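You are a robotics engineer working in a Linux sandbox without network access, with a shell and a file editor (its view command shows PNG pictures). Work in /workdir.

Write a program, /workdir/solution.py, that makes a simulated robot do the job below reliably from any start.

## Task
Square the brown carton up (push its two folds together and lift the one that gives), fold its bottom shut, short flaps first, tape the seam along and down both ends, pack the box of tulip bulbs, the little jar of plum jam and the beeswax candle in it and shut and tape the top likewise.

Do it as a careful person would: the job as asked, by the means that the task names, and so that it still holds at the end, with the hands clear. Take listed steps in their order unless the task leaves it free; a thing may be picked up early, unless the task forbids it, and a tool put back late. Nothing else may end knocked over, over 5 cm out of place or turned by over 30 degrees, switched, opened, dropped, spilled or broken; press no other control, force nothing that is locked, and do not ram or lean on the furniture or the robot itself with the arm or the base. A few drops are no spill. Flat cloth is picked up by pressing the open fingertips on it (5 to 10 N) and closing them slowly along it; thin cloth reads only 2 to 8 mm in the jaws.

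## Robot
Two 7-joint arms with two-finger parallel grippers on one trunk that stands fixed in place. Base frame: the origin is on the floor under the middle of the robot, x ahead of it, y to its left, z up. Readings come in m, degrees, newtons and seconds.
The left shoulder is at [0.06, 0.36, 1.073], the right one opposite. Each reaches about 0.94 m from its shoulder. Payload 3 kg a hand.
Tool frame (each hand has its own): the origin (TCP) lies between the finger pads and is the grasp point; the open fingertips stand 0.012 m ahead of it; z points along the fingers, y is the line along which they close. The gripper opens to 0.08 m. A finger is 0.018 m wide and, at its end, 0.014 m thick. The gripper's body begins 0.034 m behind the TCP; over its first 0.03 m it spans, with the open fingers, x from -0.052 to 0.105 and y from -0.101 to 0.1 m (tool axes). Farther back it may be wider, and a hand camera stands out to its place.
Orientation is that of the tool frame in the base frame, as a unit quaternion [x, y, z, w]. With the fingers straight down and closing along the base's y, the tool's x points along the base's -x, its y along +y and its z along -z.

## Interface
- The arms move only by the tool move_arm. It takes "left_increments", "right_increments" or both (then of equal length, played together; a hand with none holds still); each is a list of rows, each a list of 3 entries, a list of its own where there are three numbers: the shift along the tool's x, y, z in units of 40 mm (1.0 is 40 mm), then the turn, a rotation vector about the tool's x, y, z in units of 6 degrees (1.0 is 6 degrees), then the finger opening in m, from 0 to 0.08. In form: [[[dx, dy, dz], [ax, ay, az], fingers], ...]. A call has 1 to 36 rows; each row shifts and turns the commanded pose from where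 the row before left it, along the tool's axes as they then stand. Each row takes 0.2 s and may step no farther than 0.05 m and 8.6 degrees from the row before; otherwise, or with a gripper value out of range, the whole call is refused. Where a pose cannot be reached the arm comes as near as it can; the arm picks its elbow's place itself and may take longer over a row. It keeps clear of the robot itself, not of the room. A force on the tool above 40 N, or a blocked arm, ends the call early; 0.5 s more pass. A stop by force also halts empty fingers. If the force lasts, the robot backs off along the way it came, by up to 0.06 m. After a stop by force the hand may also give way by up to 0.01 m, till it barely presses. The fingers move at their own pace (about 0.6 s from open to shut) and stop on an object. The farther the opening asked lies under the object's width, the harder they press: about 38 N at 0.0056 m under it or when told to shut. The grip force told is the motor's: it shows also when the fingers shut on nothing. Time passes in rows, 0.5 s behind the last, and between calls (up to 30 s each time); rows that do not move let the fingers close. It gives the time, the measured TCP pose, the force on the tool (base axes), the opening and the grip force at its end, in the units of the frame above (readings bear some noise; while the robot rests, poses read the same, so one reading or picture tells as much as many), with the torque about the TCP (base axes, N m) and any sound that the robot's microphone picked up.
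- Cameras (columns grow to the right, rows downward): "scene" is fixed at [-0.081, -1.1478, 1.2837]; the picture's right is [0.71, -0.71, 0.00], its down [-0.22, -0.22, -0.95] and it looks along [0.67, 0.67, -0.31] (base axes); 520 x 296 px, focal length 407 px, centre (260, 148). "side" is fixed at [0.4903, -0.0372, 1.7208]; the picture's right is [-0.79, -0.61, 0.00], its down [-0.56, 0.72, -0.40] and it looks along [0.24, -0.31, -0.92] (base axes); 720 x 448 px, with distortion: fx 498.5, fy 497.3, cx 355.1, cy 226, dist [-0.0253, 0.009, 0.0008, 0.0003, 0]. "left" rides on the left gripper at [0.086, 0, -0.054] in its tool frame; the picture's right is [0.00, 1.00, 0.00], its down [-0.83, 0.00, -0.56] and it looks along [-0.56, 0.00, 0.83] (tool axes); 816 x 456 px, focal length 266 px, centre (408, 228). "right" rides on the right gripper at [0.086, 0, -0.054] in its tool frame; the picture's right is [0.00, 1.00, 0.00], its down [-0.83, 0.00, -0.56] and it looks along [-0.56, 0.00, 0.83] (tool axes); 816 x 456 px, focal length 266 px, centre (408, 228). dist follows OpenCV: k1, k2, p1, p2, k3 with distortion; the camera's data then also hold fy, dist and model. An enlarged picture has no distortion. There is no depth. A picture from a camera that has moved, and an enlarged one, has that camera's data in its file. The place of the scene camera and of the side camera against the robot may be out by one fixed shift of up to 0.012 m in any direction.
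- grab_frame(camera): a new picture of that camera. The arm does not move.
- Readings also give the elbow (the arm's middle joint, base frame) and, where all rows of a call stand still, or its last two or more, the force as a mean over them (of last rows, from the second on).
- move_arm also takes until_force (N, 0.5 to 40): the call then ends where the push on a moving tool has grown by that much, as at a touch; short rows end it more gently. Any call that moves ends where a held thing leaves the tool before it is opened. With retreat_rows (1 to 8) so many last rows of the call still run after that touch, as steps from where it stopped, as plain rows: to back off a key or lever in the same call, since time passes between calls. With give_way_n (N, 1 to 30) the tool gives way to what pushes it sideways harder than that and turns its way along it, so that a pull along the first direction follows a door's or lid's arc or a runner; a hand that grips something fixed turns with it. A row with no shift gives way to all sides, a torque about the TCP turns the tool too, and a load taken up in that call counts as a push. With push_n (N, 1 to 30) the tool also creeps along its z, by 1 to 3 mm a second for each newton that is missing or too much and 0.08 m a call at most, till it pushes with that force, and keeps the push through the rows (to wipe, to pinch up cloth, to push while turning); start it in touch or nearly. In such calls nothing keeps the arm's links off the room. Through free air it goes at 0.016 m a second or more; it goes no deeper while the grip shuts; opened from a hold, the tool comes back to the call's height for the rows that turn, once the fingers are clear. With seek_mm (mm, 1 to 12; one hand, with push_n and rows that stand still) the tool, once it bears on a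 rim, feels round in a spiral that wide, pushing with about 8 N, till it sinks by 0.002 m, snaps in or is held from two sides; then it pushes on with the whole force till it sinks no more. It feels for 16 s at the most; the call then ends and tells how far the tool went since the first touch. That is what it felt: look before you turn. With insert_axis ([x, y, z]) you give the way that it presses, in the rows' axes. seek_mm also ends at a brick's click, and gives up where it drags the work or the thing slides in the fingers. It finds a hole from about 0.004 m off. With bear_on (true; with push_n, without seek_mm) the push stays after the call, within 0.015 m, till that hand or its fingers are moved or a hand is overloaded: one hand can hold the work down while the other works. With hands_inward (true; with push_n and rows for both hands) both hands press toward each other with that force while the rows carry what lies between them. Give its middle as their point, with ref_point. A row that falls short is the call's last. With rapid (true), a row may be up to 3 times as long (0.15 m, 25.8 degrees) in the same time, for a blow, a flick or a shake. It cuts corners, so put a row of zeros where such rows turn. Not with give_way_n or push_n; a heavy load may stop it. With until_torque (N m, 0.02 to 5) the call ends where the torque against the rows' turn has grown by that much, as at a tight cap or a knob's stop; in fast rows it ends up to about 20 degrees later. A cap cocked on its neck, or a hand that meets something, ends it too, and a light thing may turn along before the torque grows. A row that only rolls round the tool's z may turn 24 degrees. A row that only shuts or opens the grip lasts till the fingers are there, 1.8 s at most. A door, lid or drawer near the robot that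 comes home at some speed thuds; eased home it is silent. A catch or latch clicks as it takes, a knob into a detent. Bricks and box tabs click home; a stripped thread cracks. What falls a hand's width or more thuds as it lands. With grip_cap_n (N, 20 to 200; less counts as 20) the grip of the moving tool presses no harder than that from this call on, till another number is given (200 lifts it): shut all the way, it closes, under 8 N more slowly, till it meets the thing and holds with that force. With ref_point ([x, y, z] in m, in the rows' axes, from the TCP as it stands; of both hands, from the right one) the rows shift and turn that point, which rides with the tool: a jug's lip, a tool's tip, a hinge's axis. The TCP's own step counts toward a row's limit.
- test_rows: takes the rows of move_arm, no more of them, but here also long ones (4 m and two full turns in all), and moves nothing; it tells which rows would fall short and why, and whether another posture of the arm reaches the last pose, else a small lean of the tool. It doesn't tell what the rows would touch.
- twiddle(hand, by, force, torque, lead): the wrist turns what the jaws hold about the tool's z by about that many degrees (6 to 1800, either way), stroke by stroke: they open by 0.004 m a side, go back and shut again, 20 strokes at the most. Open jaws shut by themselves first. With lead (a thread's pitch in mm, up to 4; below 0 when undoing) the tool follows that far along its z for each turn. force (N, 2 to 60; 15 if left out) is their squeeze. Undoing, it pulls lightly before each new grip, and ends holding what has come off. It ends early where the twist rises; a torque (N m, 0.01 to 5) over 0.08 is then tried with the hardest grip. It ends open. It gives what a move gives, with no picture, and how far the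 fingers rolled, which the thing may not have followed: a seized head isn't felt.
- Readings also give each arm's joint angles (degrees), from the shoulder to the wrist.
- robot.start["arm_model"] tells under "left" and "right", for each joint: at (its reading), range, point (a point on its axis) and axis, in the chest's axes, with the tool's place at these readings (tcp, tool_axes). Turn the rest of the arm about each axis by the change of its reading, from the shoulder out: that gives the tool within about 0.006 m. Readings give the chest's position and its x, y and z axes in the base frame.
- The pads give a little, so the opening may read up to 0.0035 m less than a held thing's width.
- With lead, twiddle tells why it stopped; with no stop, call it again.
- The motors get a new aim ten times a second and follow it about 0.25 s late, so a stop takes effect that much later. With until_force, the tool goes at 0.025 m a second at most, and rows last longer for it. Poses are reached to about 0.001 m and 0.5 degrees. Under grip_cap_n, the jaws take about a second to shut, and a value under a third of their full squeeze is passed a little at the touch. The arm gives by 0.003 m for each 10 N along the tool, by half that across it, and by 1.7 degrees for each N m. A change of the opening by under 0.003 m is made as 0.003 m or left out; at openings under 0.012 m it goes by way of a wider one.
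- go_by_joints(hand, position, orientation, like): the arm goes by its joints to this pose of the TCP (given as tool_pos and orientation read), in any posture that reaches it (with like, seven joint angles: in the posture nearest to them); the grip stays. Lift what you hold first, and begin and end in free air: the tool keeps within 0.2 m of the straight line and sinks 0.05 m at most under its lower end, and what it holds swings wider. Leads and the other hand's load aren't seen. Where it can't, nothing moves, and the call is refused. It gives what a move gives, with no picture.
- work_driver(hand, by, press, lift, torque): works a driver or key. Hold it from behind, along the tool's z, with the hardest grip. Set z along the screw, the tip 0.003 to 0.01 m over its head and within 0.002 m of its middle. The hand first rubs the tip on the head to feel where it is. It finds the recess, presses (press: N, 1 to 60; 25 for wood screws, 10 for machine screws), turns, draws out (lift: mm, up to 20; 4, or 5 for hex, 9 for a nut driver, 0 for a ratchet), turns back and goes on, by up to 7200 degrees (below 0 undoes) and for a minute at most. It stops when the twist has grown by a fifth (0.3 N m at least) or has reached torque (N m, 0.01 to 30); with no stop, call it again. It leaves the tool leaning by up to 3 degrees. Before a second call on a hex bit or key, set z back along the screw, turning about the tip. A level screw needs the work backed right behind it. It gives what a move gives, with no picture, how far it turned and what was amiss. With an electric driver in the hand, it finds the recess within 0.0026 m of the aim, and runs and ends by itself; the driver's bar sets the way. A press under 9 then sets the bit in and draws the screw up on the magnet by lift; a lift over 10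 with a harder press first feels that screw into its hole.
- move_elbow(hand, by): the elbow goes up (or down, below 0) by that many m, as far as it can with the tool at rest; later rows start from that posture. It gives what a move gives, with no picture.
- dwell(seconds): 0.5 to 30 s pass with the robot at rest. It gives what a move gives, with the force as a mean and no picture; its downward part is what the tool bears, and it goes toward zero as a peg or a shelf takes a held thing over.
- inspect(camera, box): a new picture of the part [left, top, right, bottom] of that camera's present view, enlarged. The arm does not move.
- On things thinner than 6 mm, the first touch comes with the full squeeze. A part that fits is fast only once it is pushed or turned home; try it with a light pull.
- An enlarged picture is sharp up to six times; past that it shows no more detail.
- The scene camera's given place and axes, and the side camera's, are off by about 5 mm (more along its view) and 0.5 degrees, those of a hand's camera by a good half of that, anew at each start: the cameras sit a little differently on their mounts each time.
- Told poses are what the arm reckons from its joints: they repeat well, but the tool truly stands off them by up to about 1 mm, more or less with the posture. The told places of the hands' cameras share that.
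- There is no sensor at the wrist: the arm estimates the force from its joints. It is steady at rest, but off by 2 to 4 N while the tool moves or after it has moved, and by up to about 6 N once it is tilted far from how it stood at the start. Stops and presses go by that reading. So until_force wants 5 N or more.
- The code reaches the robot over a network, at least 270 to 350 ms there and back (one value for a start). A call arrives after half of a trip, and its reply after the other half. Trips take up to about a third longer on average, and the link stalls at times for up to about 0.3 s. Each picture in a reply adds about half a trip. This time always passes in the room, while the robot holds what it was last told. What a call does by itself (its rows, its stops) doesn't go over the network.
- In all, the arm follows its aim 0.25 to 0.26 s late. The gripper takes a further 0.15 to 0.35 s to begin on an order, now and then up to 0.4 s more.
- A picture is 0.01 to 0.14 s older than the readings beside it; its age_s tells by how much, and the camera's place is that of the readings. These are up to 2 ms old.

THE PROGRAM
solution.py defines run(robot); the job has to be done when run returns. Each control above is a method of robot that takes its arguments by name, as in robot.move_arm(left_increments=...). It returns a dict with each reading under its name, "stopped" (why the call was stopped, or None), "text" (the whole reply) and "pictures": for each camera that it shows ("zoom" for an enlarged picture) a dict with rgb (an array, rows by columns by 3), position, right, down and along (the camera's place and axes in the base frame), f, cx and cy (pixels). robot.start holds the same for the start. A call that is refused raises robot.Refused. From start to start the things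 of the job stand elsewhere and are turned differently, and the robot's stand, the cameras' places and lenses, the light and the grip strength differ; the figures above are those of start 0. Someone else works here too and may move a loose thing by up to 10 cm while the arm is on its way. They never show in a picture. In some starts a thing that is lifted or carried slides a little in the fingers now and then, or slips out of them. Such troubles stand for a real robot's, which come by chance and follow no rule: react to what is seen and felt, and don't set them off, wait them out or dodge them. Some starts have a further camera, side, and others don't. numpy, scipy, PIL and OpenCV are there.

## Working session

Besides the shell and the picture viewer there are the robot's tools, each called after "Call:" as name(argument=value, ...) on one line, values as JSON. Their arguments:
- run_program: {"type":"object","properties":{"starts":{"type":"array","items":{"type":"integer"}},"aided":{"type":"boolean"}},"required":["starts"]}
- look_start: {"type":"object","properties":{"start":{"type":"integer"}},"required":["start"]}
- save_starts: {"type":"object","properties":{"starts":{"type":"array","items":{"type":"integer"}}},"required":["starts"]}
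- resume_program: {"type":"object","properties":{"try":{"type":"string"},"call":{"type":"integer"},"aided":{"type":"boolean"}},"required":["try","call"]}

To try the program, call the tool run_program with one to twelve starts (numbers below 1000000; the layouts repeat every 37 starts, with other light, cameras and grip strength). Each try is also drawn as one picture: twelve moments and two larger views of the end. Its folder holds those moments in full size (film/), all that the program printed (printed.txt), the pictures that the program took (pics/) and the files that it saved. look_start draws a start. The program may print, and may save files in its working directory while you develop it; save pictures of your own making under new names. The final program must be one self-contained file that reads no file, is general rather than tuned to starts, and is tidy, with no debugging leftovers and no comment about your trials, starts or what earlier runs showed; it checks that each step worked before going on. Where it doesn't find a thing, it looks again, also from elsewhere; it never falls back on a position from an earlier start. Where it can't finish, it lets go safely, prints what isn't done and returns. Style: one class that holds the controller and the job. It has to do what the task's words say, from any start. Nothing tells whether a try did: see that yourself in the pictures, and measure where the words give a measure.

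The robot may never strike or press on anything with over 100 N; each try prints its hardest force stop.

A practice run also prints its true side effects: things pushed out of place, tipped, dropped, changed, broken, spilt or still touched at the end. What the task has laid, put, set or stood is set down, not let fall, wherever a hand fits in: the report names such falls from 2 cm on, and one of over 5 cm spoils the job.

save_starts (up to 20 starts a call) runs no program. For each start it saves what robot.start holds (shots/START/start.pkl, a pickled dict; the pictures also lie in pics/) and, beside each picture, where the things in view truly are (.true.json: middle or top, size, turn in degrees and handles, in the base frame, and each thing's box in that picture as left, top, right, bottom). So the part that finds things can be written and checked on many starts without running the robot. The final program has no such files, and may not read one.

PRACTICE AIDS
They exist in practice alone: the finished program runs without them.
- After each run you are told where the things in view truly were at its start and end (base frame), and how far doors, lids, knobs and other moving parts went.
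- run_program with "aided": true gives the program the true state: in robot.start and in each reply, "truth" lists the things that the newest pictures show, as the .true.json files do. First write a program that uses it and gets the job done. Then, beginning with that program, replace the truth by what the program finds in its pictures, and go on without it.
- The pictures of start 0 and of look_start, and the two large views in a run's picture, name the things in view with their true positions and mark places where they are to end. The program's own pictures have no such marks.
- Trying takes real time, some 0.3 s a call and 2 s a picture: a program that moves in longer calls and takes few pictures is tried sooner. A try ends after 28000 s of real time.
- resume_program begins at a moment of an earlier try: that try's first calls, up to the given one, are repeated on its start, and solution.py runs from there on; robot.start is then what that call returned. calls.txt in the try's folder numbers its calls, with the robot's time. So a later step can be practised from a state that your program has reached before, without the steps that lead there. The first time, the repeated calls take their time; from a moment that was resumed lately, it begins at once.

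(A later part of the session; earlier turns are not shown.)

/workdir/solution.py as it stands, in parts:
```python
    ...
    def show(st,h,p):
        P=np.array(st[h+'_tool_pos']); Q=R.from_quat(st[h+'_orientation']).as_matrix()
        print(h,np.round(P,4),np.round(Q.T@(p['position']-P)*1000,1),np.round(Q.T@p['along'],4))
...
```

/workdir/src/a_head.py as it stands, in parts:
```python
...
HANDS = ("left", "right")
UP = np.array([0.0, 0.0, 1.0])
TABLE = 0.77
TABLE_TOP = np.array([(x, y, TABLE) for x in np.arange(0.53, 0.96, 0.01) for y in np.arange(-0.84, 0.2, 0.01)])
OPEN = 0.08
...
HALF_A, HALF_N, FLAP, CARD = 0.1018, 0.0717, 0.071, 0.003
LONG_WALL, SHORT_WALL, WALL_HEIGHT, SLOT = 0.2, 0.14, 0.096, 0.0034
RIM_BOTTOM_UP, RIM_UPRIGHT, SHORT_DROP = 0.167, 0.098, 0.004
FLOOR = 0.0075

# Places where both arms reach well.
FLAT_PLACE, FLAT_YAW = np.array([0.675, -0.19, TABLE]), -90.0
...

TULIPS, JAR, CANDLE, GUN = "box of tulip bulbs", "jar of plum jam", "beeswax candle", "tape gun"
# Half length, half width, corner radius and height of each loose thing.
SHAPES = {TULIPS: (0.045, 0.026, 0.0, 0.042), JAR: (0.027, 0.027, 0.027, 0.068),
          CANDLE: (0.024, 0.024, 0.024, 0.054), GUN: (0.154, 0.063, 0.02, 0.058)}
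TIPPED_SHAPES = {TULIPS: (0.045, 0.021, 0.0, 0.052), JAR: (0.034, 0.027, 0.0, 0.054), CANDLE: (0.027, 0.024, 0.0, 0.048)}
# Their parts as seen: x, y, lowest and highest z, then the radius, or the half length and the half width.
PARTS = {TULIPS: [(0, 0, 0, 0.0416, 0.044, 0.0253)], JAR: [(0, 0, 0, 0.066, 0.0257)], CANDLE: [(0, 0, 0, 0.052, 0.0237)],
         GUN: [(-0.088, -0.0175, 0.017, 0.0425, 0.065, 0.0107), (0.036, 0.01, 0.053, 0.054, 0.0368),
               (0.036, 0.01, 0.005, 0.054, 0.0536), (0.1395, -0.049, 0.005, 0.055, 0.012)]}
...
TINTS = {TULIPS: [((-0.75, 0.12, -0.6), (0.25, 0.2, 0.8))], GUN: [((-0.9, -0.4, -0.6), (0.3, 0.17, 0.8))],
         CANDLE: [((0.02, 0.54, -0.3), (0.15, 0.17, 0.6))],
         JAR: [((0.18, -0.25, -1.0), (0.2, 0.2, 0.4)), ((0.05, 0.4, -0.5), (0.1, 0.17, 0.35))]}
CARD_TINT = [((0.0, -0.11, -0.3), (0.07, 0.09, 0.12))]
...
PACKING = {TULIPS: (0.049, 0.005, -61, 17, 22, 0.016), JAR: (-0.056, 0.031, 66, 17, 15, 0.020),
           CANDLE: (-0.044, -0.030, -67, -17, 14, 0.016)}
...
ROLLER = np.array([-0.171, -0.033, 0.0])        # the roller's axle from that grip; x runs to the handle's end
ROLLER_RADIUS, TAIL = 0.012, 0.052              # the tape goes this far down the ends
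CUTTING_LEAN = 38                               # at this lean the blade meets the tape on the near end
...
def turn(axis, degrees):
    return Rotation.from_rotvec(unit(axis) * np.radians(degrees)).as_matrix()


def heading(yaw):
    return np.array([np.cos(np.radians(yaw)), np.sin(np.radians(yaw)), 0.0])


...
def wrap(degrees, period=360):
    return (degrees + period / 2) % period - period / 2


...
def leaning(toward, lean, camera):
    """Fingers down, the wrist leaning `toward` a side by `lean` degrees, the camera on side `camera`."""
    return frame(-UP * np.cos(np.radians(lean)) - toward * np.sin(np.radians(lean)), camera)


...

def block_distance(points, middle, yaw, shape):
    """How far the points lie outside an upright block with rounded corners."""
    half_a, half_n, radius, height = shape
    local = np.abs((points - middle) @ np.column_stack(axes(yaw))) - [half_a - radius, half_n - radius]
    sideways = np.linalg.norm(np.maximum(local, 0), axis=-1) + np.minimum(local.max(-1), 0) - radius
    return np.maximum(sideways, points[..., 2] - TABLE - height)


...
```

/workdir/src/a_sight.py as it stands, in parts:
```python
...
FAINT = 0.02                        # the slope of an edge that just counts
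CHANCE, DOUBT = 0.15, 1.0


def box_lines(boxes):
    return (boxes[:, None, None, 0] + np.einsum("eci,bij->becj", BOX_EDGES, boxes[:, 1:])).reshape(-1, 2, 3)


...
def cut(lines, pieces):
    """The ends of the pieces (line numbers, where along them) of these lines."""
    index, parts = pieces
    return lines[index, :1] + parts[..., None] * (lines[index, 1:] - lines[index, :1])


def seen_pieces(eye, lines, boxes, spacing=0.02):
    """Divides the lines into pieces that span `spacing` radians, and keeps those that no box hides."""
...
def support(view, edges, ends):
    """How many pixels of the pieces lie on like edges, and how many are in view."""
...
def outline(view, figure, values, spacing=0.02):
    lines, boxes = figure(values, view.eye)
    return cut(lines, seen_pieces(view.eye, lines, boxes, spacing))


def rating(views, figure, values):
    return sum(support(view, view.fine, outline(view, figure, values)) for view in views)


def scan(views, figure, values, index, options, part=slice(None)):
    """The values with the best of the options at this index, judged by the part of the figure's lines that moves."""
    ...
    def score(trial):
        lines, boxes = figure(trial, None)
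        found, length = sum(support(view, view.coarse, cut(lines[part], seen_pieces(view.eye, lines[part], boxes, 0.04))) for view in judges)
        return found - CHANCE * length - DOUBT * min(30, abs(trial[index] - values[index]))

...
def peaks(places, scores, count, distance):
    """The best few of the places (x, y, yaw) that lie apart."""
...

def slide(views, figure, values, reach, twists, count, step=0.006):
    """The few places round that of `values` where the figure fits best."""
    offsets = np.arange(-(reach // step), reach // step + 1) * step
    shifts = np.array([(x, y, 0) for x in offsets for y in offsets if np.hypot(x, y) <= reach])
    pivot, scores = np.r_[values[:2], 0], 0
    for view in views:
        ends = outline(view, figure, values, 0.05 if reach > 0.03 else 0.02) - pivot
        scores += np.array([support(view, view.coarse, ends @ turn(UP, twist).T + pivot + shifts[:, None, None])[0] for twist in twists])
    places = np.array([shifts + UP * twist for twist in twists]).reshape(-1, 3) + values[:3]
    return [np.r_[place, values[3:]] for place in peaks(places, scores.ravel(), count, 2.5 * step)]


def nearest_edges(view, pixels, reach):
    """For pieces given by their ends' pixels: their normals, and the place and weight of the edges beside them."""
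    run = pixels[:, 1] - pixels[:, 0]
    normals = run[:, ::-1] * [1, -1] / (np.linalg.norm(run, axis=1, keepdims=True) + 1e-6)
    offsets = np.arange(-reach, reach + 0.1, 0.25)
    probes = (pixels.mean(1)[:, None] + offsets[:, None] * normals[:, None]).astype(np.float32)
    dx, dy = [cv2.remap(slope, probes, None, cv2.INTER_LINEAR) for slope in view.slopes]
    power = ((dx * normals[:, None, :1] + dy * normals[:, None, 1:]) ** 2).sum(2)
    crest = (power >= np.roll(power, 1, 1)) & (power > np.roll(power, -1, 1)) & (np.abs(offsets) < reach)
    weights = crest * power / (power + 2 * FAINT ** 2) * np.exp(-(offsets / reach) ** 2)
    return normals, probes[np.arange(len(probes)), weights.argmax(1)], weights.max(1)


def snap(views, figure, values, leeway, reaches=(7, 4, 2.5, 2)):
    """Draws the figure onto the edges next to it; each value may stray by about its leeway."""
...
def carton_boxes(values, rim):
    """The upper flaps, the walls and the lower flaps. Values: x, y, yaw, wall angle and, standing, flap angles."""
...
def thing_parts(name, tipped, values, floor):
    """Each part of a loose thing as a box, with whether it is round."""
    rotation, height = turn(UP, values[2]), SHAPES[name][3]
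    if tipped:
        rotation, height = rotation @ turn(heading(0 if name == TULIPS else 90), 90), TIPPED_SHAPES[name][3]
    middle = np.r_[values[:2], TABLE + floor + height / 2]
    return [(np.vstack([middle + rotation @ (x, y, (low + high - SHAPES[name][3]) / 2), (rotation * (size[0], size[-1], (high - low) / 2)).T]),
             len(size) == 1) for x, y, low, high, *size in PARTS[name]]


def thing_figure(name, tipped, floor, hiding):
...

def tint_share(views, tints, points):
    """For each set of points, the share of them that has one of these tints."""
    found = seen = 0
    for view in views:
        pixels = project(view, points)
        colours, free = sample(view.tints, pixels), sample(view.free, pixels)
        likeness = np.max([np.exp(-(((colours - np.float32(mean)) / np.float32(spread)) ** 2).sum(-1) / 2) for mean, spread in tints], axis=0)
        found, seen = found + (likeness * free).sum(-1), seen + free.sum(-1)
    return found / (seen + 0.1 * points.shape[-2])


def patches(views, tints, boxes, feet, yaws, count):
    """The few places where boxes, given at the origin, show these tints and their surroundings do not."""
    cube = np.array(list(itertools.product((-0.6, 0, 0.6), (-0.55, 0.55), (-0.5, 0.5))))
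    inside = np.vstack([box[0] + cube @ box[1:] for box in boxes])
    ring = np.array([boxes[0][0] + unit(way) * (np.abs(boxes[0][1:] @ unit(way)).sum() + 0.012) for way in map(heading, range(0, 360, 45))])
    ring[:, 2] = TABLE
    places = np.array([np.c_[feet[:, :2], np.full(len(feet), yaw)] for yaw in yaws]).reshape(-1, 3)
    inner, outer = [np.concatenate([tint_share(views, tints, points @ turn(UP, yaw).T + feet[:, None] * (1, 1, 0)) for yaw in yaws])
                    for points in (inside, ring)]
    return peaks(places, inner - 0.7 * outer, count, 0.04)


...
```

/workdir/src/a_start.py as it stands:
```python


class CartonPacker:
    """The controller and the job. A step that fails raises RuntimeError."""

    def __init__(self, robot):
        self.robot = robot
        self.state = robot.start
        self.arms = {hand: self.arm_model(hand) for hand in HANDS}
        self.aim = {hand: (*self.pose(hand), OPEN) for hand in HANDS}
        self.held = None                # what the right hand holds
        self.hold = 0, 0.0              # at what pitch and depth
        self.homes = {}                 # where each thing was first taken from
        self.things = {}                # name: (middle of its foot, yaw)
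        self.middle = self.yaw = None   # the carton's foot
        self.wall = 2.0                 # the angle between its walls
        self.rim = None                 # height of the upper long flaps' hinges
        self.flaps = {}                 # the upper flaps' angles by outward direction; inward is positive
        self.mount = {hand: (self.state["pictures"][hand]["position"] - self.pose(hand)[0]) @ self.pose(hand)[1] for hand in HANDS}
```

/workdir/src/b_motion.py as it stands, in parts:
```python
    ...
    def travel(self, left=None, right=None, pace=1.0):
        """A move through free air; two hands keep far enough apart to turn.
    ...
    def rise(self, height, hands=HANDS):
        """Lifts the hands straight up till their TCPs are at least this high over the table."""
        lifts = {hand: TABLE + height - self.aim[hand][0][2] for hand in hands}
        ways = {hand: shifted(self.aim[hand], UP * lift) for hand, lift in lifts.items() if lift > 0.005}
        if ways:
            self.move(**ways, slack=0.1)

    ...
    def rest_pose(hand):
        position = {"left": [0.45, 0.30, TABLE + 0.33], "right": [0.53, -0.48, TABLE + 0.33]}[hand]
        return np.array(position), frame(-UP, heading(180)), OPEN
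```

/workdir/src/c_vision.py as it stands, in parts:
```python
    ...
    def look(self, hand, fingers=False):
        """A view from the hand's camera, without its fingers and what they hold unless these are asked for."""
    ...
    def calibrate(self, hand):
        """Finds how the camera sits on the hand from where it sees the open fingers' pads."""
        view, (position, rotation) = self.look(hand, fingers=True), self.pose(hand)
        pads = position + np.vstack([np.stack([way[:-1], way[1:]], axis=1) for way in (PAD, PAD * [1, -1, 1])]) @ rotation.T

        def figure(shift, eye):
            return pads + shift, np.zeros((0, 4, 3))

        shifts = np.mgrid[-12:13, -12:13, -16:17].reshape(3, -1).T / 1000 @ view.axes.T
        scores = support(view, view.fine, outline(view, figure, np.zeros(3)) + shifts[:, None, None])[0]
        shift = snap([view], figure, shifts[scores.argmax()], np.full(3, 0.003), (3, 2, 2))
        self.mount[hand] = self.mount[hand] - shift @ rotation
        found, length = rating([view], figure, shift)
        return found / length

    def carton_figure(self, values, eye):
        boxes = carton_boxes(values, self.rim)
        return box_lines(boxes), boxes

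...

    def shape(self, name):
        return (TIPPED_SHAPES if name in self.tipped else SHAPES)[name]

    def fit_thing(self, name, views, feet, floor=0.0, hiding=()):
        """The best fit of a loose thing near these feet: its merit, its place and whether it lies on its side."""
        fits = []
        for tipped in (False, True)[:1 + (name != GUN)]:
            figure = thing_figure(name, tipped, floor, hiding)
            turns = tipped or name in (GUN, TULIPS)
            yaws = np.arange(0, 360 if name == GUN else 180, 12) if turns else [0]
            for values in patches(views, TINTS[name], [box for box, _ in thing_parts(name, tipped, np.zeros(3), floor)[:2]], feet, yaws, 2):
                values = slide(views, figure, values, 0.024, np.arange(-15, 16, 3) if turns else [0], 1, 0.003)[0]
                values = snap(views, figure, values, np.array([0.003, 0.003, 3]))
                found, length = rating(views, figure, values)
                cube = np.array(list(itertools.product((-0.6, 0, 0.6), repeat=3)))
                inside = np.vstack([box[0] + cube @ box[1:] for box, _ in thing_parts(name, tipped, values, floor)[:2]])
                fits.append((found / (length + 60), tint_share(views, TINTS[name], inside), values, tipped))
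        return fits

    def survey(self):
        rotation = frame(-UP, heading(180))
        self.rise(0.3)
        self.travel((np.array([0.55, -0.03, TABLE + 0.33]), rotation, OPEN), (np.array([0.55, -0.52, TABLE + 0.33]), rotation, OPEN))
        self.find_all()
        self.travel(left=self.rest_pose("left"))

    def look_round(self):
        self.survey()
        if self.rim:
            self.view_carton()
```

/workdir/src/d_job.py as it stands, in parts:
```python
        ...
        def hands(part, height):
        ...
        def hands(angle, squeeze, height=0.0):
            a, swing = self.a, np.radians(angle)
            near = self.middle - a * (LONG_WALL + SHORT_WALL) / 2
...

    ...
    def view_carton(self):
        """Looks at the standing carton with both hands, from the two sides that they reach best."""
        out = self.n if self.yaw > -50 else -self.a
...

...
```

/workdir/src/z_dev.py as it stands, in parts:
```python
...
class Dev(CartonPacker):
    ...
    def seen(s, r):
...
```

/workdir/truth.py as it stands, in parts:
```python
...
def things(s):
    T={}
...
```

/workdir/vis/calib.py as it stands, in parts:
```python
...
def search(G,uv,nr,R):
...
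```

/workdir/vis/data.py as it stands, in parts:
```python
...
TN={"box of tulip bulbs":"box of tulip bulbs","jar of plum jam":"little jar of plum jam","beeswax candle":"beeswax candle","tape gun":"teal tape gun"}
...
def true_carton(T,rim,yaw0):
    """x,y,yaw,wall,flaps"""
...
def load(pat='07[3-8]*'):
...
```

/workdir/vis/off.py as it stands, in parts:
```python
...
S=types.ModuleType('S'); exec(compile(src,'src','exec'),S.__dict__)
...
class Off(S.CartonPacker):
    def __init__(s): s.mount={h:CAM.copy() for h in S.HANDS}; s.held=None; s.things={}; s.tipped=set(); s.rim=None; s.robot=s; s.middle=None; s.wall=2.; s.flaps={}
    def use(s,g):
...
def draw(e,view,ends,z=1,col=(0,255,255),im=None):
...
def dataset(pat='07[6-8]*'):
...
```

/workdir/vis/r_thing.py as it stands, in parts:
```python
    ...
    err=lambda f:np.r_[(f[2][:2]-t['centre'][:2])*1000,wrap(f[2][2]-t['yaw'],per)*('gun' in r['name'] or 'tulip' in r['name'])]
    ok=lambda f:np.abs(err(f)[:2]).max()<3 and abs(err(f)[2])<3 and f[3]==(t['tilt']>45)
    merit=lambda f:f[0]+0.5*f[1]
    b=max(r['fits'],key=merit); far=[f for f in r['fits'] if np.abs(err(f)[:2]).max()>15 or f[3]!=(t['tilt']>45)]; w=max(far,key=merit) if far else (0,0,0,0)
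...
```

```bash
cd /workdir && python3 - <<'E'
s=open('src/a_sight.py').read()
i=s.index('    pivot, scores = np.r_[values[:2], 0], 0'); j=s.index('def nearest_edges')
s=s[:i]+'''    turned = [np.r_[values[:2], values[2] + twist, values[3:]] for twist in twists]
    scores = [sum(support(view, view.coarse, outline(view, figure, trial, 6 * step) + shifts[:, None, None])[0] for view in views) for trial in turned]
    places = np.vstack([trial[:3] + shifts for trial in turned])
    return [np.r_[place, values[3:]] for place in peaks(places, np.ravel(scores), count, 2.5 * step)]


'''+s[j:]
s=s.replace("count, step=0.006):","count, step):")
open('src/a_sight.py','w').write(s)
s=open('src/c_vision.py').read()
i=s.index('        fits = []\n'); j=s.index('    def survey')
s=s[:i]+'''        fits = []
        for tipped in (False, True)[:1 + (name != GUN)]:
            figure = thing_figure(name, tipped, floor, hiding)
            yaws = range(0, 360, 12) if name == GUN else [0]
            twists = range(-15, 16, 3) if name == GUN else range(-90, 90, 6) if tipped or name == TULIPS else [0]
            guesses = [slide(views, figure, place, 0.027, twists, 1, 0.003)[0] for place in patches(
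                views, TINTS[name], [box for box, _ in thing_parts(name, tipped, np.zeros(3), floor)[:2]], feet, yaws, 2)]
            if name in self.things and tipped == (name in self.tipped):
                guesses.append(np.r_[self.things[name][0][:2], self.things[name][1]])
            for values in guesses:
                values = snap(views, figure, values, np.array([0.003, 0.003, 3]))
                found, length = rating(views, figure, values)
                cube = np.array(list(itertools.product((-0.6, 0, 0.6), repeat=3)))
                inside = np.vstack([box[0] + cube @ box[1:] for box, _ in thing_parts(name, tipped, values, floor)[:2]])
                fits.append((found / (length + 60), tint_share(views, TINTS[name], inside), values, tipped))
        return fits

'''+s[j:]
open('src/c_vision.py','w').write(s)
s=open('src/a_head.py').read()
s=s.replace("JAR: [(0, 0, 0, 0.066, 0.0257)], CANDLE: [(0, 0, 0, 0.052, 0.0237)],","CANDLE: [(0, 0, 0, 0.052, 0.0237)],\n         JAR: [(0, 0, 0, 0.05, 0.0265), (0, 0, 0.055, 0.0665, 0.025)],")
open('src/a_head.py','w').write(s)
E
cd vis; sed -i "s/merit=lambda f:f\[0\]+0.5\*f\[1\]/merit=lambda f:f[0]+0.3*f[1]-0.05*f[3]/; s/\.max()<3 and/.max()<(3 if r['who']=='find_thing' else 6) and/" r_thing.py; export OMP_NUM_THREADS=1 OPENBLAS_NUM_THREADS=1; time python3 t_thing.py . && python3 r_thing.py
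```

```text
076_start5 124 find_thing tape g h0.19 [([3, -2, 1], '0.48 0.81', 0), ([3, -1, -1], '0.54 0.79', 0), ([3, -1, -1], '0.54 0.79', 0)]
077_start5 130 find_thing tape g h0.08 [([61, 42, -139], '0.28 0.61', 0), ([9, -2, -1], '0.40 0.74', 0), ([5, -1, 0], '0.42 0.71', 0)]
078_start11 129 find_thing tape g h0.08 [([61, 34, -149], '0.26 0.71', 0), ([-3, 1, 0], '0.35 0.79', 0), ([-3, 1, 0], '0.35 0.79', 0)]
078_start5 135 find_thing tape g h0.08 [([60, 42, -139], '0.29 0.62', 0), ([9, -2, -1], '0.40 0.75', 0), ([5, -1, 0], '0.43 0.73', 0)]
('beeswax candle', 'find_all') 19 
  min [ 0.1  0.1  0.  47.9 45.  20.7 11.9 28.   0.5] 
  med [ 1.9  1.1  0.  59.4 49.8 27.  48.9 38.4  0.5] 
  max [ 3.6  3.4  0.  64.5 57.2 31.4 54.9 44.1  0.8]
('beeswax candle', 'find_thing') 51 
  min [ 0.   0.   0.  48.  52.1 11.7 52.4 31.8  0.4] 
  med [ 0.3  0.4  0.  52.  71.6 21.4 67.4 36.   0.5] 
  max [ 1.5  1.9  0.  55.9 80.2 26.8 79.  43.5  1.2]
('box of tulip bulbs', 'find_all') 19 
  min [ 0.   0.1  0.  48.9 25.8 26.4 20.8 22.1  0.8] 
  med [ 0.9  0.5  0.6 56.7 35.9 30.6 33.7 30.8  1. ] 
  max [ 2.9  2.5  2.1 64.6 38.3 42.  53.3 37.8  1.9]
('box of tulip bulbs', 'find_thing') 49 
  min [ 0.   0.   0.  43.1 29.  20.9 28.1  8.1  0.8] 
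  med [ 0.5  0.5  0.2 60.1 46.3 32.9 59.  26.8  1. ] 
  max [ 1.9  1.6  0.9 65.5 84.2 43.9 84.1 51.1  1.8]
('jar of plum jam', 'find_all') 19 
  min [ 0.2  0.   0.  33.6 38.9 18.3 31.5 16.6  0.8] 
  med [ 1.7  1.7  0.  43.  42.5 24.2 42.6 19.7  0.9] 
  max [ 4.7  2.6  0.  47.9 47.7 30.6 46.6 32.3  1.2]
('jar of plum jam', 'find_thing') 20 
  min [ 0.   0.1  0.  28.2 24.7 10.6 11.2 20.1  0.7] 
  med [ 0.4  0.7  0.  39.3 31.1 15.8 23.8 28.6  0.9] 
  max [ 1.4  1.9  0.  44.1 47.2 22.9 35.6 37.9  1.2]
('tape gun', 'find_all') 19 
  min [ 0.1  0.   0.  36.2 50.9  0.   0.  22.1  1.4] 
  med [ 1.5  1.1  0.3 44.6 55.4  0.   0.  55.   1.5] 
  max [ 3.6  3.7  1.  53.2 65.5 38.2 41.3 67.1  1.8]
('tape gun', 'find_thing') 41 
  min [ 0.   0.   0.  36.5 64.   0.   0.   6.3  0.7] 
  med [ 1.2  0.7  0.3 54.5 79.1 27.2 44.  37.8  0.7] 
  max [ 2.8  1.9  0.6 57.7 81.7 33.5 75.5 81.6  1.3]
real	1m55.200s
user	3m27.385s
sys	0m2.639s
```

```bash
cd /workdir/vis && cat > v_thing.py <<'E'
from off import *
D=dataset(); M=pickle.load(open('mounts.pkl','rb')); R=pickle.load(open('thing.pkl','rb')); ims=[]
for a in sys.argv[1:]:
    run,n=a.split(':'); r=[r for r in R if r['run']==run and r['n']==int(n)][0]; g=[g for g in D[run] if g[0]['n']==int(n)][0]
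    o=Off(); o.use(g); o.mount={h:M[run,h] for h in S.HANDS}; v=o.look('right'); b=max(r['fits'],key=lambda f:f[0]+.3*f[1]); t=r['tr']; print(t)
    fig=S.thing_figure(r['name'],b[3],0,()); im=draw(g[0],v,S.outline(v,fig,b[2]),2); im=draw(g[0],v,S.outline(v,fig,np.r_[t['centre'][:2],t['yaw']]),2,(255,0,0),im)
    im[cv2.resize(v.free,None,fx=2,fy=2)<.5]//=2; ims.append(im[:,480:1150])
cv2.imwrite('/workdir/tmp/m.png',np.hstack(ims)[...,::-1])
E
python3 v_thing.py 078_start5:133 078_start5:135 078_start11:129
```

```text
{'name': 'teal tape gun', 'centre': [0.712, -0.73, 0.799], 'size': [0.307, 0.125, 0.058], 'yaw': 2.0, 'tilt': 0, 'foot_top_z': [0.77, 0.828], 'handles': [[0.619, -0.75, 0.799]]}
{'name': 'teal tape gun', 'centre': [0.712, -0.73, 0.799], 'size': [0.307, 0.125, 0.058], 'yaw': 2.0, 'tilt': 0, 'foot_top_z': [0.77, 0.828], 'handles': [[0.619, -0.75, 0.799]]}
{'name': 'teal tape gun', 'centre': [0.714, -0.669, 0.799], 'size': [0.307, 0.125, 0.058], 'yaw': -3.0, 'tilt': 0, 'foot_top_z': [0.77, 0.828], 'handles': [[0.62, -0.681, 0.799]]}
```

View /workdir/tmp/m.png

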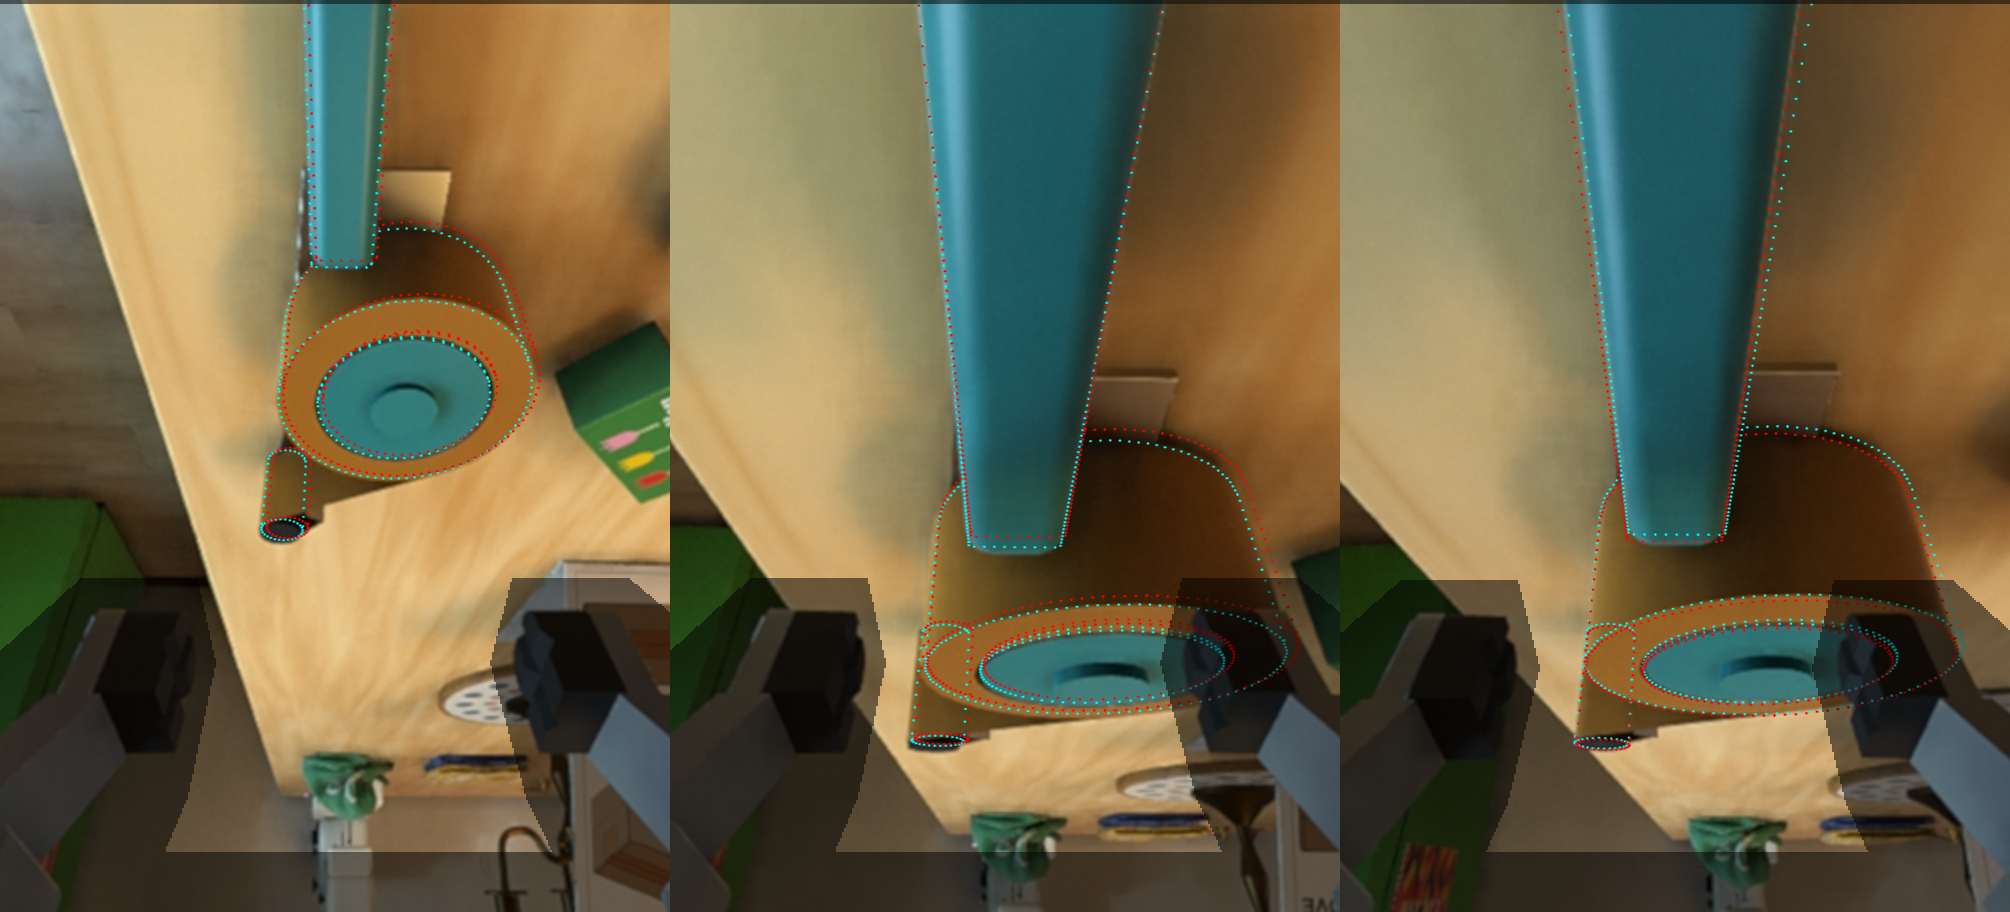

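```bash
cd /workdir && python3 - <<'E'
s=open('src/a_head.py').read()
import re
s=re.sub(r"TIPPED_SHAPES = .*\n","",s)
s=s.replace("ROLLER_RADIUS, TAIL = 0.012, 0.052              # the tape goes this far down the ends","ROLLER_RADIUS, TAPE = 0.012, 0.048              # the tape's width\nTAIL = 0.052                                    # the tape goes this far down the ends")
s=s.replace('''def block_distance(''','''def shape_of(name, tipped):
    """A thing that has tipped over lies with its top toward its right or left."""
    half_a, half_n, _, height = SHAPES[name]
    return (half_a, height / 2, 0.0, 2 * half_n) if tipped else SHAPES[name]


def block_distance(''')
open('src/a_head.py','w').write(s)

s=open('src/a_sight.py').read()
s=s.replace('''    rotation, height = turn(UP, values[2]), SHAPES[name][3]
    if tipped:
        rotation, height = rotation @ turn(heading(0 if name == TULIPS else 90), 90), TIPPED_SHAPES[name][3]
    middle = np.r_[values[:2], TABLE + floor + height / 2]
''','''    rotation = turn(UP, values[2]) @ turn(heading(0), 90 * tipped)
    middle = np.r_[values[:2], TABLE + floor + shape_of(name, tipped)[3] / 2]
''')
s=s.replace('''    cube = np.array(list(itertools.product((-0.6, 0, 0.6), (-0.55, 0.55), (-0.5, 0.5))))
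    inside = np.vstack([box[0] + cube @ box[1:] for box in boxes])
''','')
s=s.replace("for points in (inside, ring)]","for points in (filling(boxes), ring)]")
s=s.replace('''def tint_share(''','''def filling(boxes):
    cube = np.array(list(itertools.product((-0.65, 0, 0.65), (-0.65, 0, 0.65), (-0.5, 0.5))))
    return np.vstack([box[0] + cube @ box[1:] for box in boxes])


def tint_share(''')
s=s.replace("CHANCE, DOUBT = 0.15, 1.0\n","CHANCE = 0.15                       # this share of a figure lies on some edge anyway\n")
s=s.replace("- DOUBT * min(30,","- min(30,")
open('src/a_sight.py','w').write(s)

s=open('src/a_start.py').read()
s=s.replace('''        self.middle = self.yaw''','''        self.tipped = set()             # the things that lie on their sides
        self.packed = set()
        self.middle = self.yaw''')
open('src/a_start.py','w').write(s)

s=open('src/c_vision.py').read()
i=s.index('    def carton_figure')
s=s[:i].replace('''        found, length = rating([view], figure, shift)
        return found / length
''','''        found, length = rating([view], figure, shift)
        return found / length
''')+'''    def shape(self, name):
        return shape_of(name, name in self.tipped)

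    def fit_thing(self, name, views, feet, floor=0.0, hiding=()):
        """Looks for a loose thing near these feet, and where it was last seen. Returns (x, y, yaw, tipped) or None."""
        fits = []
        for tipped in (False, True)[:1 + (name != GUN)]:
            figure = thing_figure(name, tipped, floor, hiding)
            yaws = range(0, 360, 12) if name == GUN else [0]
            twists = range(-15, 16, 3) if name == GUN else range(-90, 90, 6) if tipped or name == TULIPS else [0]
            guesses = [slide(views, figure, place, 0.027, twists, 1, 0.003)[0] for place in patches(
                views, TINTS[name], [box for box, _ in thing_parts(name, tipped, np.zeros(3), floor)[:2]], feet, yaws, 2)]
            if name in self.things and tipped == (name in self.tipped):
                guesses.append(np.r_[self.things[name][0][:2], self.things[name][1]])
            for values in guesses:
                values = snap(views, figure, values, np.array([0.003, 0.003, 3]))
                found, length = rating(views, figure, values)
                edges = found / (length + 60)
                tint = tint_share(views, TINTS[name], filling([box for box, _ in thing_parts(name, tipped, values, floor)[:2]]))
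                if edges > 0.22 and tint > 0.12 and np.linalg.norm(feet[:, :2] - values[:2], axis=1).min() < 0.015:
                    fits.append((edges + 0.3 * tint - 0.05 * (tipped != (name in self.tipped)), (*values, tipped), edges, tint))
        self.fits = fits
        return max(fits)[1] if fits else None

    def note_thing(self, name, fit):
        """Takes over a fit, with the yaw that is nearest to the known one. Returns how much that changed."""
        foot, yaw, tipped = np.r_[fit[:2], TABLE], fit[2], fit[3]
        known_foot, known_yaw = self.things.get(name, (foot, yaw))
        twist = wrap(yaw - known_yaw, 360 if name == GUN else 180) * (tipped or name in (GUN, TULIPS))
        change = np.linalg.norm(foot - known_foot) + abs(twist) / 1000 + (tipped != (name in self.tipped))
        self.things[name] = foot, known_yaw + twist
        self.tipped = self.tipped - {name} | ({name} if tipped else set())
        return change

    def free_table(self, names):
        """The places on the table that neither these things nor the standing carton take up."""
        blocks = [(*self.things[name], self.shape(name)) for name in names]
        blocks += [(self.middle, self.yaw, (HALF_A, HALF_N, 0, self.rim))] if self.rim else []
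        return TABLE_TOP[np.min([np.ones(len(TABLE_TOP))] + [block_distance(TABLE_TOP, *block) for block in blocks], axis=0) > 0.005]

    def fit_near(self, name):
        feet = self.free_table(set(self.things) - {name})
        return self.fit_thing(name, [self.look("right")], feet[np.linalg.norm(feet - self.things[name][0], axis=1) < 0.13])

    def find_thing(self, name):
        """Looks at a thing from the right hand. Returns how far it is from where it was expected."""
        fit = self.fit_near(name)
        if fit is None:
            raise RuntimeError(f"the {name} is not where it was seen")
        return self.note_thing(name, fit)

    def still_there(self, name):
        fit = self.fit_near(name)
        return fit is not None and np.linalg.norm(self.things[name][0][:2] - fit[:2]) < 0.015

    def carton_figure(self, values, eye):
        boxes = carton_boxes(values, self.rim)
        return box_lines(boxes), boxes

    def carton_values(self):
        return np.r_[self.middle[:2], self.yaw, self.wall, [self.flaps[flap] for flap in FLAPS if self.rim]]

    def fit_carton(self, views, guesses, bent):
        """Fits the carton, the first guess being the likeliest; if it was `bent`, all its angles are tried. Returns whether it is there."""
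        def refined(values):
            if bent and self.rim is None:
                values = scan(views, self.carton_figure, values, 3, np.arange(2, 110, 3))
            for flap in range(4 if bent and self.rim else 0):
                values = scan(views, self.carton_figure, values, 4 + flap, np.arange(-126, 91, 4), slice(12 * flap, 12 * flap + 12))
            return snap(views, self.carton_figure, values, np.array([0.003, 0.003, 2, 2, 8, 8, 8, 8])[:len(values)])

        fits = [refined(guess) for guess in guesses]
        found, length = np.transpose([rating(views, self.carton_figure, values) for values in fits])
        best = np.argmax(found - CHANCE * length + 0.02 * length[0] * (np.arange(len(fits)) == 0))
        self.fits = best, fits, found / (length + 1), length
        if found[best] < 0.2 * length[best] + 100:
            return False
        values = fits[best]
        self.middle, self.yaw, self.wall = np.r_[values[:2], TABLE], values[2], values[3]
        self.flaps = dict(zip(FLAPS, values[4:]))
        return True

    def find_carton(self, hands, bent=False):
        """Looks at the carton from these hands. Returns how far it is from where it was expected."""
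        self.views, known = [self.look(hand) for hand in hands], self.carton_values()
        if not self.fit_carton(self.views, [known] + slide(self.views, self.carton_figure, known, 0.11, range(-27, 28, 3), 2, 0.008), bent):
            raise RuntimeError("the carton is not where it was seen")
        return np.linalg.norm(self.middle[:2] - known[:2])

    def find_lying(self, views):
        """Searches the whole table for the carton that does not stand yet."""
        flat = np.vstack([UP * (TABLE + CARD), np.diag([(LONG_WALL + SHORT_WALL) / 2, WALL_HEIGHT / 2 + FLAP, CARD])])
        places = patches(views, CARD_TINT, [flat], TABLE_TOP[::3], range(-180, 0, 12), 2)
        guesses = [np.r_[x, y, yaw + twist, 2] for x, y, yaw in places for twist in (0, 180)]
        guesses = guesses if self.middle is None else [self.carton_values()] + guesses
        return self.fit_carton(views, [slide(views, self.carton_figure, guess, 0.06, range(-18, 19, 3), 1, 0.006)[0] for guess in guesses], True)

    def find_all(self, views, missing):
        """Returns those of the missing things that these views do not show."""
        for name in list(missing):
            if name == CARTON:
                found = self.find_lying(views)
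            else:
                found = self.fit_thing(name, views, self.free_table(set(self.things) - set(missing)))
                if found:
                    self.note_thing(name, found)
            missing = [other for other in missing if other != name or not found]
        return missing

    def survey(self):
        """Looks the table over, from further places as long as something is missing."""
        missing = [name for name in (GUN, TULIPS, CANDLE, JAR) if name not in self.packed] + [CARTON] * (self.rim is None)
        self.rise(0.3)
        for x, left_y, right_y, pitch in ((0.55, -0.03, -0.52, 0), (0.70, 0.05, -0.65, 25), (0.62, -0.12, -0.40, 10)):
            self.travel(*[(np.array([x, y, TABLE + 0.33]), leaning(heading(0), pitch, heading(180)), OPEN) for y in (left_y, right_y)])
            if self.middle is None:
                for hand in HANDS:
                    self.calibrate(hand)
            missing = self.find_all([self.look(hand) for hand in HANDS], missing)
            if not missing:
                self.travel(left=self.rest_pose("left"))
                return
        raise RuntimeError("could not find the " + " and the ".join(missing))

    def look_round(self):
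        """After trouble. A good that slipped over the open carton may lie in it."""
        if self.rim:
            self.view_carton()
        name = self.hold[0]
        if self.rim == RIM_UPRIGHT and name in PACKING and name in self.things:
            feet = TABLE_TOP[block_distance(TABLE_TOP, self.middle, self.yaw, (HALF_A - 0.02, HALF_N - 0.02, 0, 1)) < 0]
            if self.fit_thing(name, self.views, feet, FLOOR, carton_boxes(self.carton_values(), self.rim)):
                self.packed.add(name)
                del self.things[name]
        self.survey()

    def tape_shares(self, views):
        """How well the tape's two edges show on each half of the seam and down each end."""
        top, shares = self.middle + UP * (self.rim + CARD), []
        boxes = carton_boxes(self.carton_values(), self.rim)[4:8]
        for out in (self.a, -self.a):
            corner = top + out * (HALF_A + CARD)
            for way in ([top, top + out * (HALF_A - 0.005)], [corner - UP * 0.012, corner - UP * 0.036]):
                lines = np.array([np.add(way, self.n * side * TAPE / 2) for side in (1, -1)])
                shifts = np.outer(np.arange(-0.018, 0.0181, 0.0005), self.n)[:, None, None]
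                found, length = sum(support(view, view.fine, cut(lines, seen_pieces(view.eye, lines, boxes)) + shifts) for view in views)
                shares.append((found / (length + 1)).max())
        return shares
'''
open('src/c_vision.py','w').write(s)
s=open('src/a_head.py').read()
s=s.replace("FLOOR = 0.0075\n","FLOOR = 0.0075\nFLAPS = (0, 90, 180, 270)           # the flaps are named by their outward directions from a\n")
s=s.replace('TULIPS, JAR, CANDLE, GUN = "box of tulip bulbs", "jar of plum jam", "beeswax candle", "tape gun"','CARTON, TULIPS, JAR, CANDLE, GUN = "carton", "box of tulip bulbs", "jar of plum jam", "beeswax candle", "tape gun"')
open('src/a_head.py','w').write(s)
E
cd vis && sed -i 's/s.tipped=set()/s.tipped=set(); s.packed=set()/' off.py && cat > t_all.py <<'E'
from off import *
import multiprocessing as mp
cv2.setNumThreads(1)
D=dataset(); M=pickle.load(open('mounts.pkl','rb'))
def mk(run,g):
    o=Off(); o.use(g); o.mount={h:M[run,h] for h in S.HANDS}; return o
def flat(a):
    run,i=a; g=D[run][i]; o=mk(run,g); o.middle=None; o.things={}; t0=time.time(); e=g[0]
    views=[o.look(h) for h in S.HANDS]; ok=o.find_lying(views); tr=true_carton(e['T'],None,0); b,f,q,l=o.fits
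    return '%s %d %s err %s q %s t%.1f'%(run,e['n'],ok,(f[b]-tr)*[1000,1000,1,1],q*100,time.time()-t0)
def tape(a):
    run,i=a; G=D[run]; o=mk(run,G[i-1]); o.find_carton(S.HANDS,True); views=o.views; fl=dict(o.flaps); est=o.middle,o.yaw,o.wall
    for g in G[i:i+2]: views.append(mk(run,g).look('right'))
    return '%s %d %s flaps %s'%(run,G[i][0]['n'],np.array(o.tape_shares(views))*100,np.array(list(fl.values())))
def notape(a):
    run,i=a; G=D[run]; o=mk(run,G[i]); o.find_carton(S.HANDS,True)
    return '%s %d NO %s flaps %s'%(run,G[i][0]['n'],np.array(o.tape_shares(o.views))*100,np.array(list(o.flaps.values())))
def inside(a):
    run,i=a; g=D[run][i]; o=mk(run,g); o.find_carton(S.HANDS,True); out='%s %d'%(run,g[0]['n']); left=set(o.things); o.things={}
    for name in S.PACKING:
        feet=S.TABLE_TOP[S.block_distance(S.TABLE_TOP,o.middle,o.yaw,(S.HALF_A-0.02,S.HALF_N-0.02,0,1))<0]
        f=o.fit_thing(name,o.views,feet,S.FLOOR,S.carton_boxes(o.carton_values(),o.rim)); t=g[0]['T'][TN[name]]
        out+=' | %s %s '%(name[:3],'out' if name in left else 'IN ')+('-' if f is None else '%s t%d %.2f %.2f'%(((f[:2]-np.array(t['centre'][:2]))*1000).round().astype(int),f[3],*max(o.fits)[2:]))
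    return out
def call(a): return globals()[a[0]](a[1])
if __name__=='__main__':
    J=[]
    for r,G in D.items():
        for i,g in enumerate(G):
            e=g[0]
            if e['who'][0]=='find_all' and e['rim'] is None and e['n']<60: J.append(('flat',(r,i)))
            if e['who'][0]=='tape_in_view' and G[i-1][0]['who'][0]!='tape_in_view' and i+1<len(G) and G[i+1][0]['who'][0]=='tape_in_view': J.append(('tape',(r,i)))
            if r.startswith('078') and len(g)==2 and e['rim'] and e['flaps'].get('90')==40: J.append(('notape',(r,i)))
            if r.startswith('078') and len(g)==2 and e['rim']==0.098 and not e['held'] and max(e['flaps'].values())<-30 and e['gap']>0.079: J.append(('inside',(r,i)))
    J=sorted(j for j in J if re.search(sys.argv[1],j[0]))
    for l in mp.Pool(2).map(call,J,1): print(l)
E
export OMP_NUM_THREADS=1 OPENBLAS_NUM_THREADS=1; time python3 t_all.py .
```

```text
076_start0 3 True err [-0.8 -0.9 -0.2  1.7] q [46.3 30.7 19.4 14.8] t2.7
076_start2 3 True err [-1.1  0.3  0.3  0.7] q [38.1 26.1 14.3 15.4] t2.7
076_start26 3 True err [-0.7  0.1 -0.  -0.4] q [25.  42.6 42.6 25. ] t2.7
076_start3 3 True err [2.7 0.2 0.7 0.8] q [49.1 29.6 49.1 29.6] t2.4
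076_start4 3 True err [ 1.3 -0.9 -0.  -0.5] q [41.4 25.  12.3 13.3] t2.8
076_start5 3 True err [ 1.1 -0.1 -0.3  0.5] q [43.9 26.7 16.3 17.3] t2.8
077_start4 3 True err [ 1.2 -0.4  0.  -0.7] q [41.3 27.9 12.1 13.9] t2.8
077_start5 3 True err [ 1.5  0.5 -0.4  0.7] q [42.7 26.8 14.8 16.5] t2.8
077_start6 2 True err [-0.9  0.4 -0.7  0.5] q [44.2 25.1 14.9 14.8] t2.5
077_start8 3 True err [-0.7 -1.5  0.3  0.7] q [15.4 14.  45.3 31.8] t2.7
077_start8 39 True err [-0.8 -1.1  0.4  0.4] q [16.  17.9 44.3 32. ] t2.7
077_start9 3 True err [ 1.9 -0.4  0.1  0.2] q [47.9 33.3 47.4 31.1] t2.5
078_start10 2 True err [ 0.4  0.6 -0.1  0.3] q [46.5 27.5 45.  29.6] t2.5
078_start11 2 True err [ 0.1  1.2  0.4 -0.1] q [44.1 32.3 14.2 16.2] t2.7
078_start5 3 True err [ 1.2 -0.1 -0.3  0.5] q [43.6 27.1 15.1 17. ] t2.7
078_start8 3 True err [-0.5 -1.5  0.4  0.7] q [16.2 15.3 45.4 32.3] t2.7
078_start10 228 | box out - | jar out [ 41 404] t1 0.29 0.18 | bee out -
078_start10 250 | box IN  [0 3] t0 0.63 0.27 | jar out - | bee out -
078_start10 274 | box IN  [0 3] t0 0.62 0.26 | jar IN  [12 28] t1 0.33 0.12 | bee out -
078_start10 301 | box IN  [0 3] t0 0.62 0.27 | jar IN  [0 1] t0 0.46 0.16 | bee IN  [-1  3] t0 0.56 0.24
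078_start11 234 | box out - | jar out [-27 402] t1 0.25 0.20 | bee out -
078_start11 256 | box IN  [0 0] t0 0.58 0.27 | jar out - | bee out -
078_start11 280 | box IN  [0 0] t0 0.59 0.27 | jar IN  [ -3 -10] t0 0.29 0.20 | bee out -
078_start11 302 | box IN  [0 1] t0 0.56 0.25 | jar IN  [-3 -7] t0 0.32 0.18 | bee IN  [0 0] t0 0.60 0.23
078_start5 236 | box out - | jar out [ 10 443] t1 0.26 0.18 | bee out -
078_start5 258 | box IN  [1 1] t0 0.52 0.23 | jar out - | bee out -
078_start5 282 | box IN  [ 0 -2] t0 0.60 0.22 | jar IN  - | bee out -
078_start5 304 | box IN  [ 0 -2] t0 0.57 0.22 | jar IN  [ -7 -62] t1 0.33 0.17 | bee IN  [ 0 -2] t0 0.54 0.23
078_start8 234 | box out - | jar out [-50 406] t1 0.26 0.17 | bee out -
078_start8 256 | box IN  [0 0] t0 0.62 0.27 | jar out [-67 415] t1 0.22 0.12 | bee out -
078_start8 280 | box IN  [0 0] t0 0.64 0.26 | jar IN  [-9 -2] t1 0.22 0.19 | bee out -
078_start8 302 | box IN  [ 0 -1] t0 0.62 0.25 | jar IN  [ -1 -63] t0 0.34 0.21 | bee IN  [ 0 -1] t0 0.58 0.24
078_start10 124 NO [16.5  0.  15.   0. ] flaps [86.4 44.3 87.2 53.8]
078_start10 330 NO [15.8  0.  14.1  0. ] flaps [88.6 35.1 88.5 43.4]
078_start11 124 NO [14.7 40.2 13.   0. ] flaps [87.4 44.7 87.8 37.6]
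078_start11 331 NO [14.7  0.  13.5  0. ] flaps [89.5 36.6 84.7 44. ]
078_start5 130 NO [15.5  0.  12.8  0. ] flaps [84.2 44.4 87.9 51.4]
078_start5 333 NO [15.3  0.  12.   0. ] flaps [88.6 36.4 88.5 42.2]
078_start8 126 NO [13.8  0.  12.6  0. ] flaps [89.  45.4 89.5 53.7]
078_start8 351 NO [13.1  0.  12.7  0. ] flaps [89.6 34.7 88.9 45.4]
077_start4 193 [73.7 78.4 75.4 80.8] flaps [87.9 73.7 90.2 72.2]
077_start4 428 [71.2 76.7 74.8 82.6] flaps [84.4 72.3 83.9 73.1]
077_start5 190 [74.2 12.2 76.  17.2] flaps [87.5 72.9 81.4 72.5]
077_start6 193 [74.  81.6 77.  83.8] flaps [90.1 73.9 89.9 72.2]
077_start9 196 [73.7 79.6 76.1 85.5] flaps [94.2 73.9 90.6 72.4]
078_start10 192 [71.1 79.6 75.5 78.1] flaps [88.1 71.6 90.9 71.8]
078_start10 400 [71.9 77.  76.1 78.2] flaps [89.  72.3 75.3 74.2]
078_start11 198 [72.6 78.3 74.3 79.1] flaps [ 89.3  73.6 102.5  72.8]
078_start11 404 [70.9 74.7 72.9 78.3] flaps [88.1 74.4 89.6 74.1]
078_start5 200 [75.1 78.4 78.  82.5] flaps [86.6 73.3 89.9 71.9]
078_start5 407 [74.3 76.3 75.3 78.3] flaps [90.4 72.7 48.8 73.6]
078_start8 198 [71.8 81.6 75.1 85. ] flaps [90.2 72.8 90.1 72.8]
078_start8 444 [69.9 81.2 69.4 80.4] flaps [80.2 74.8 82.  72.4]
real	1m13.830s
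user	2m19.634s
sys	0m5.646s
```

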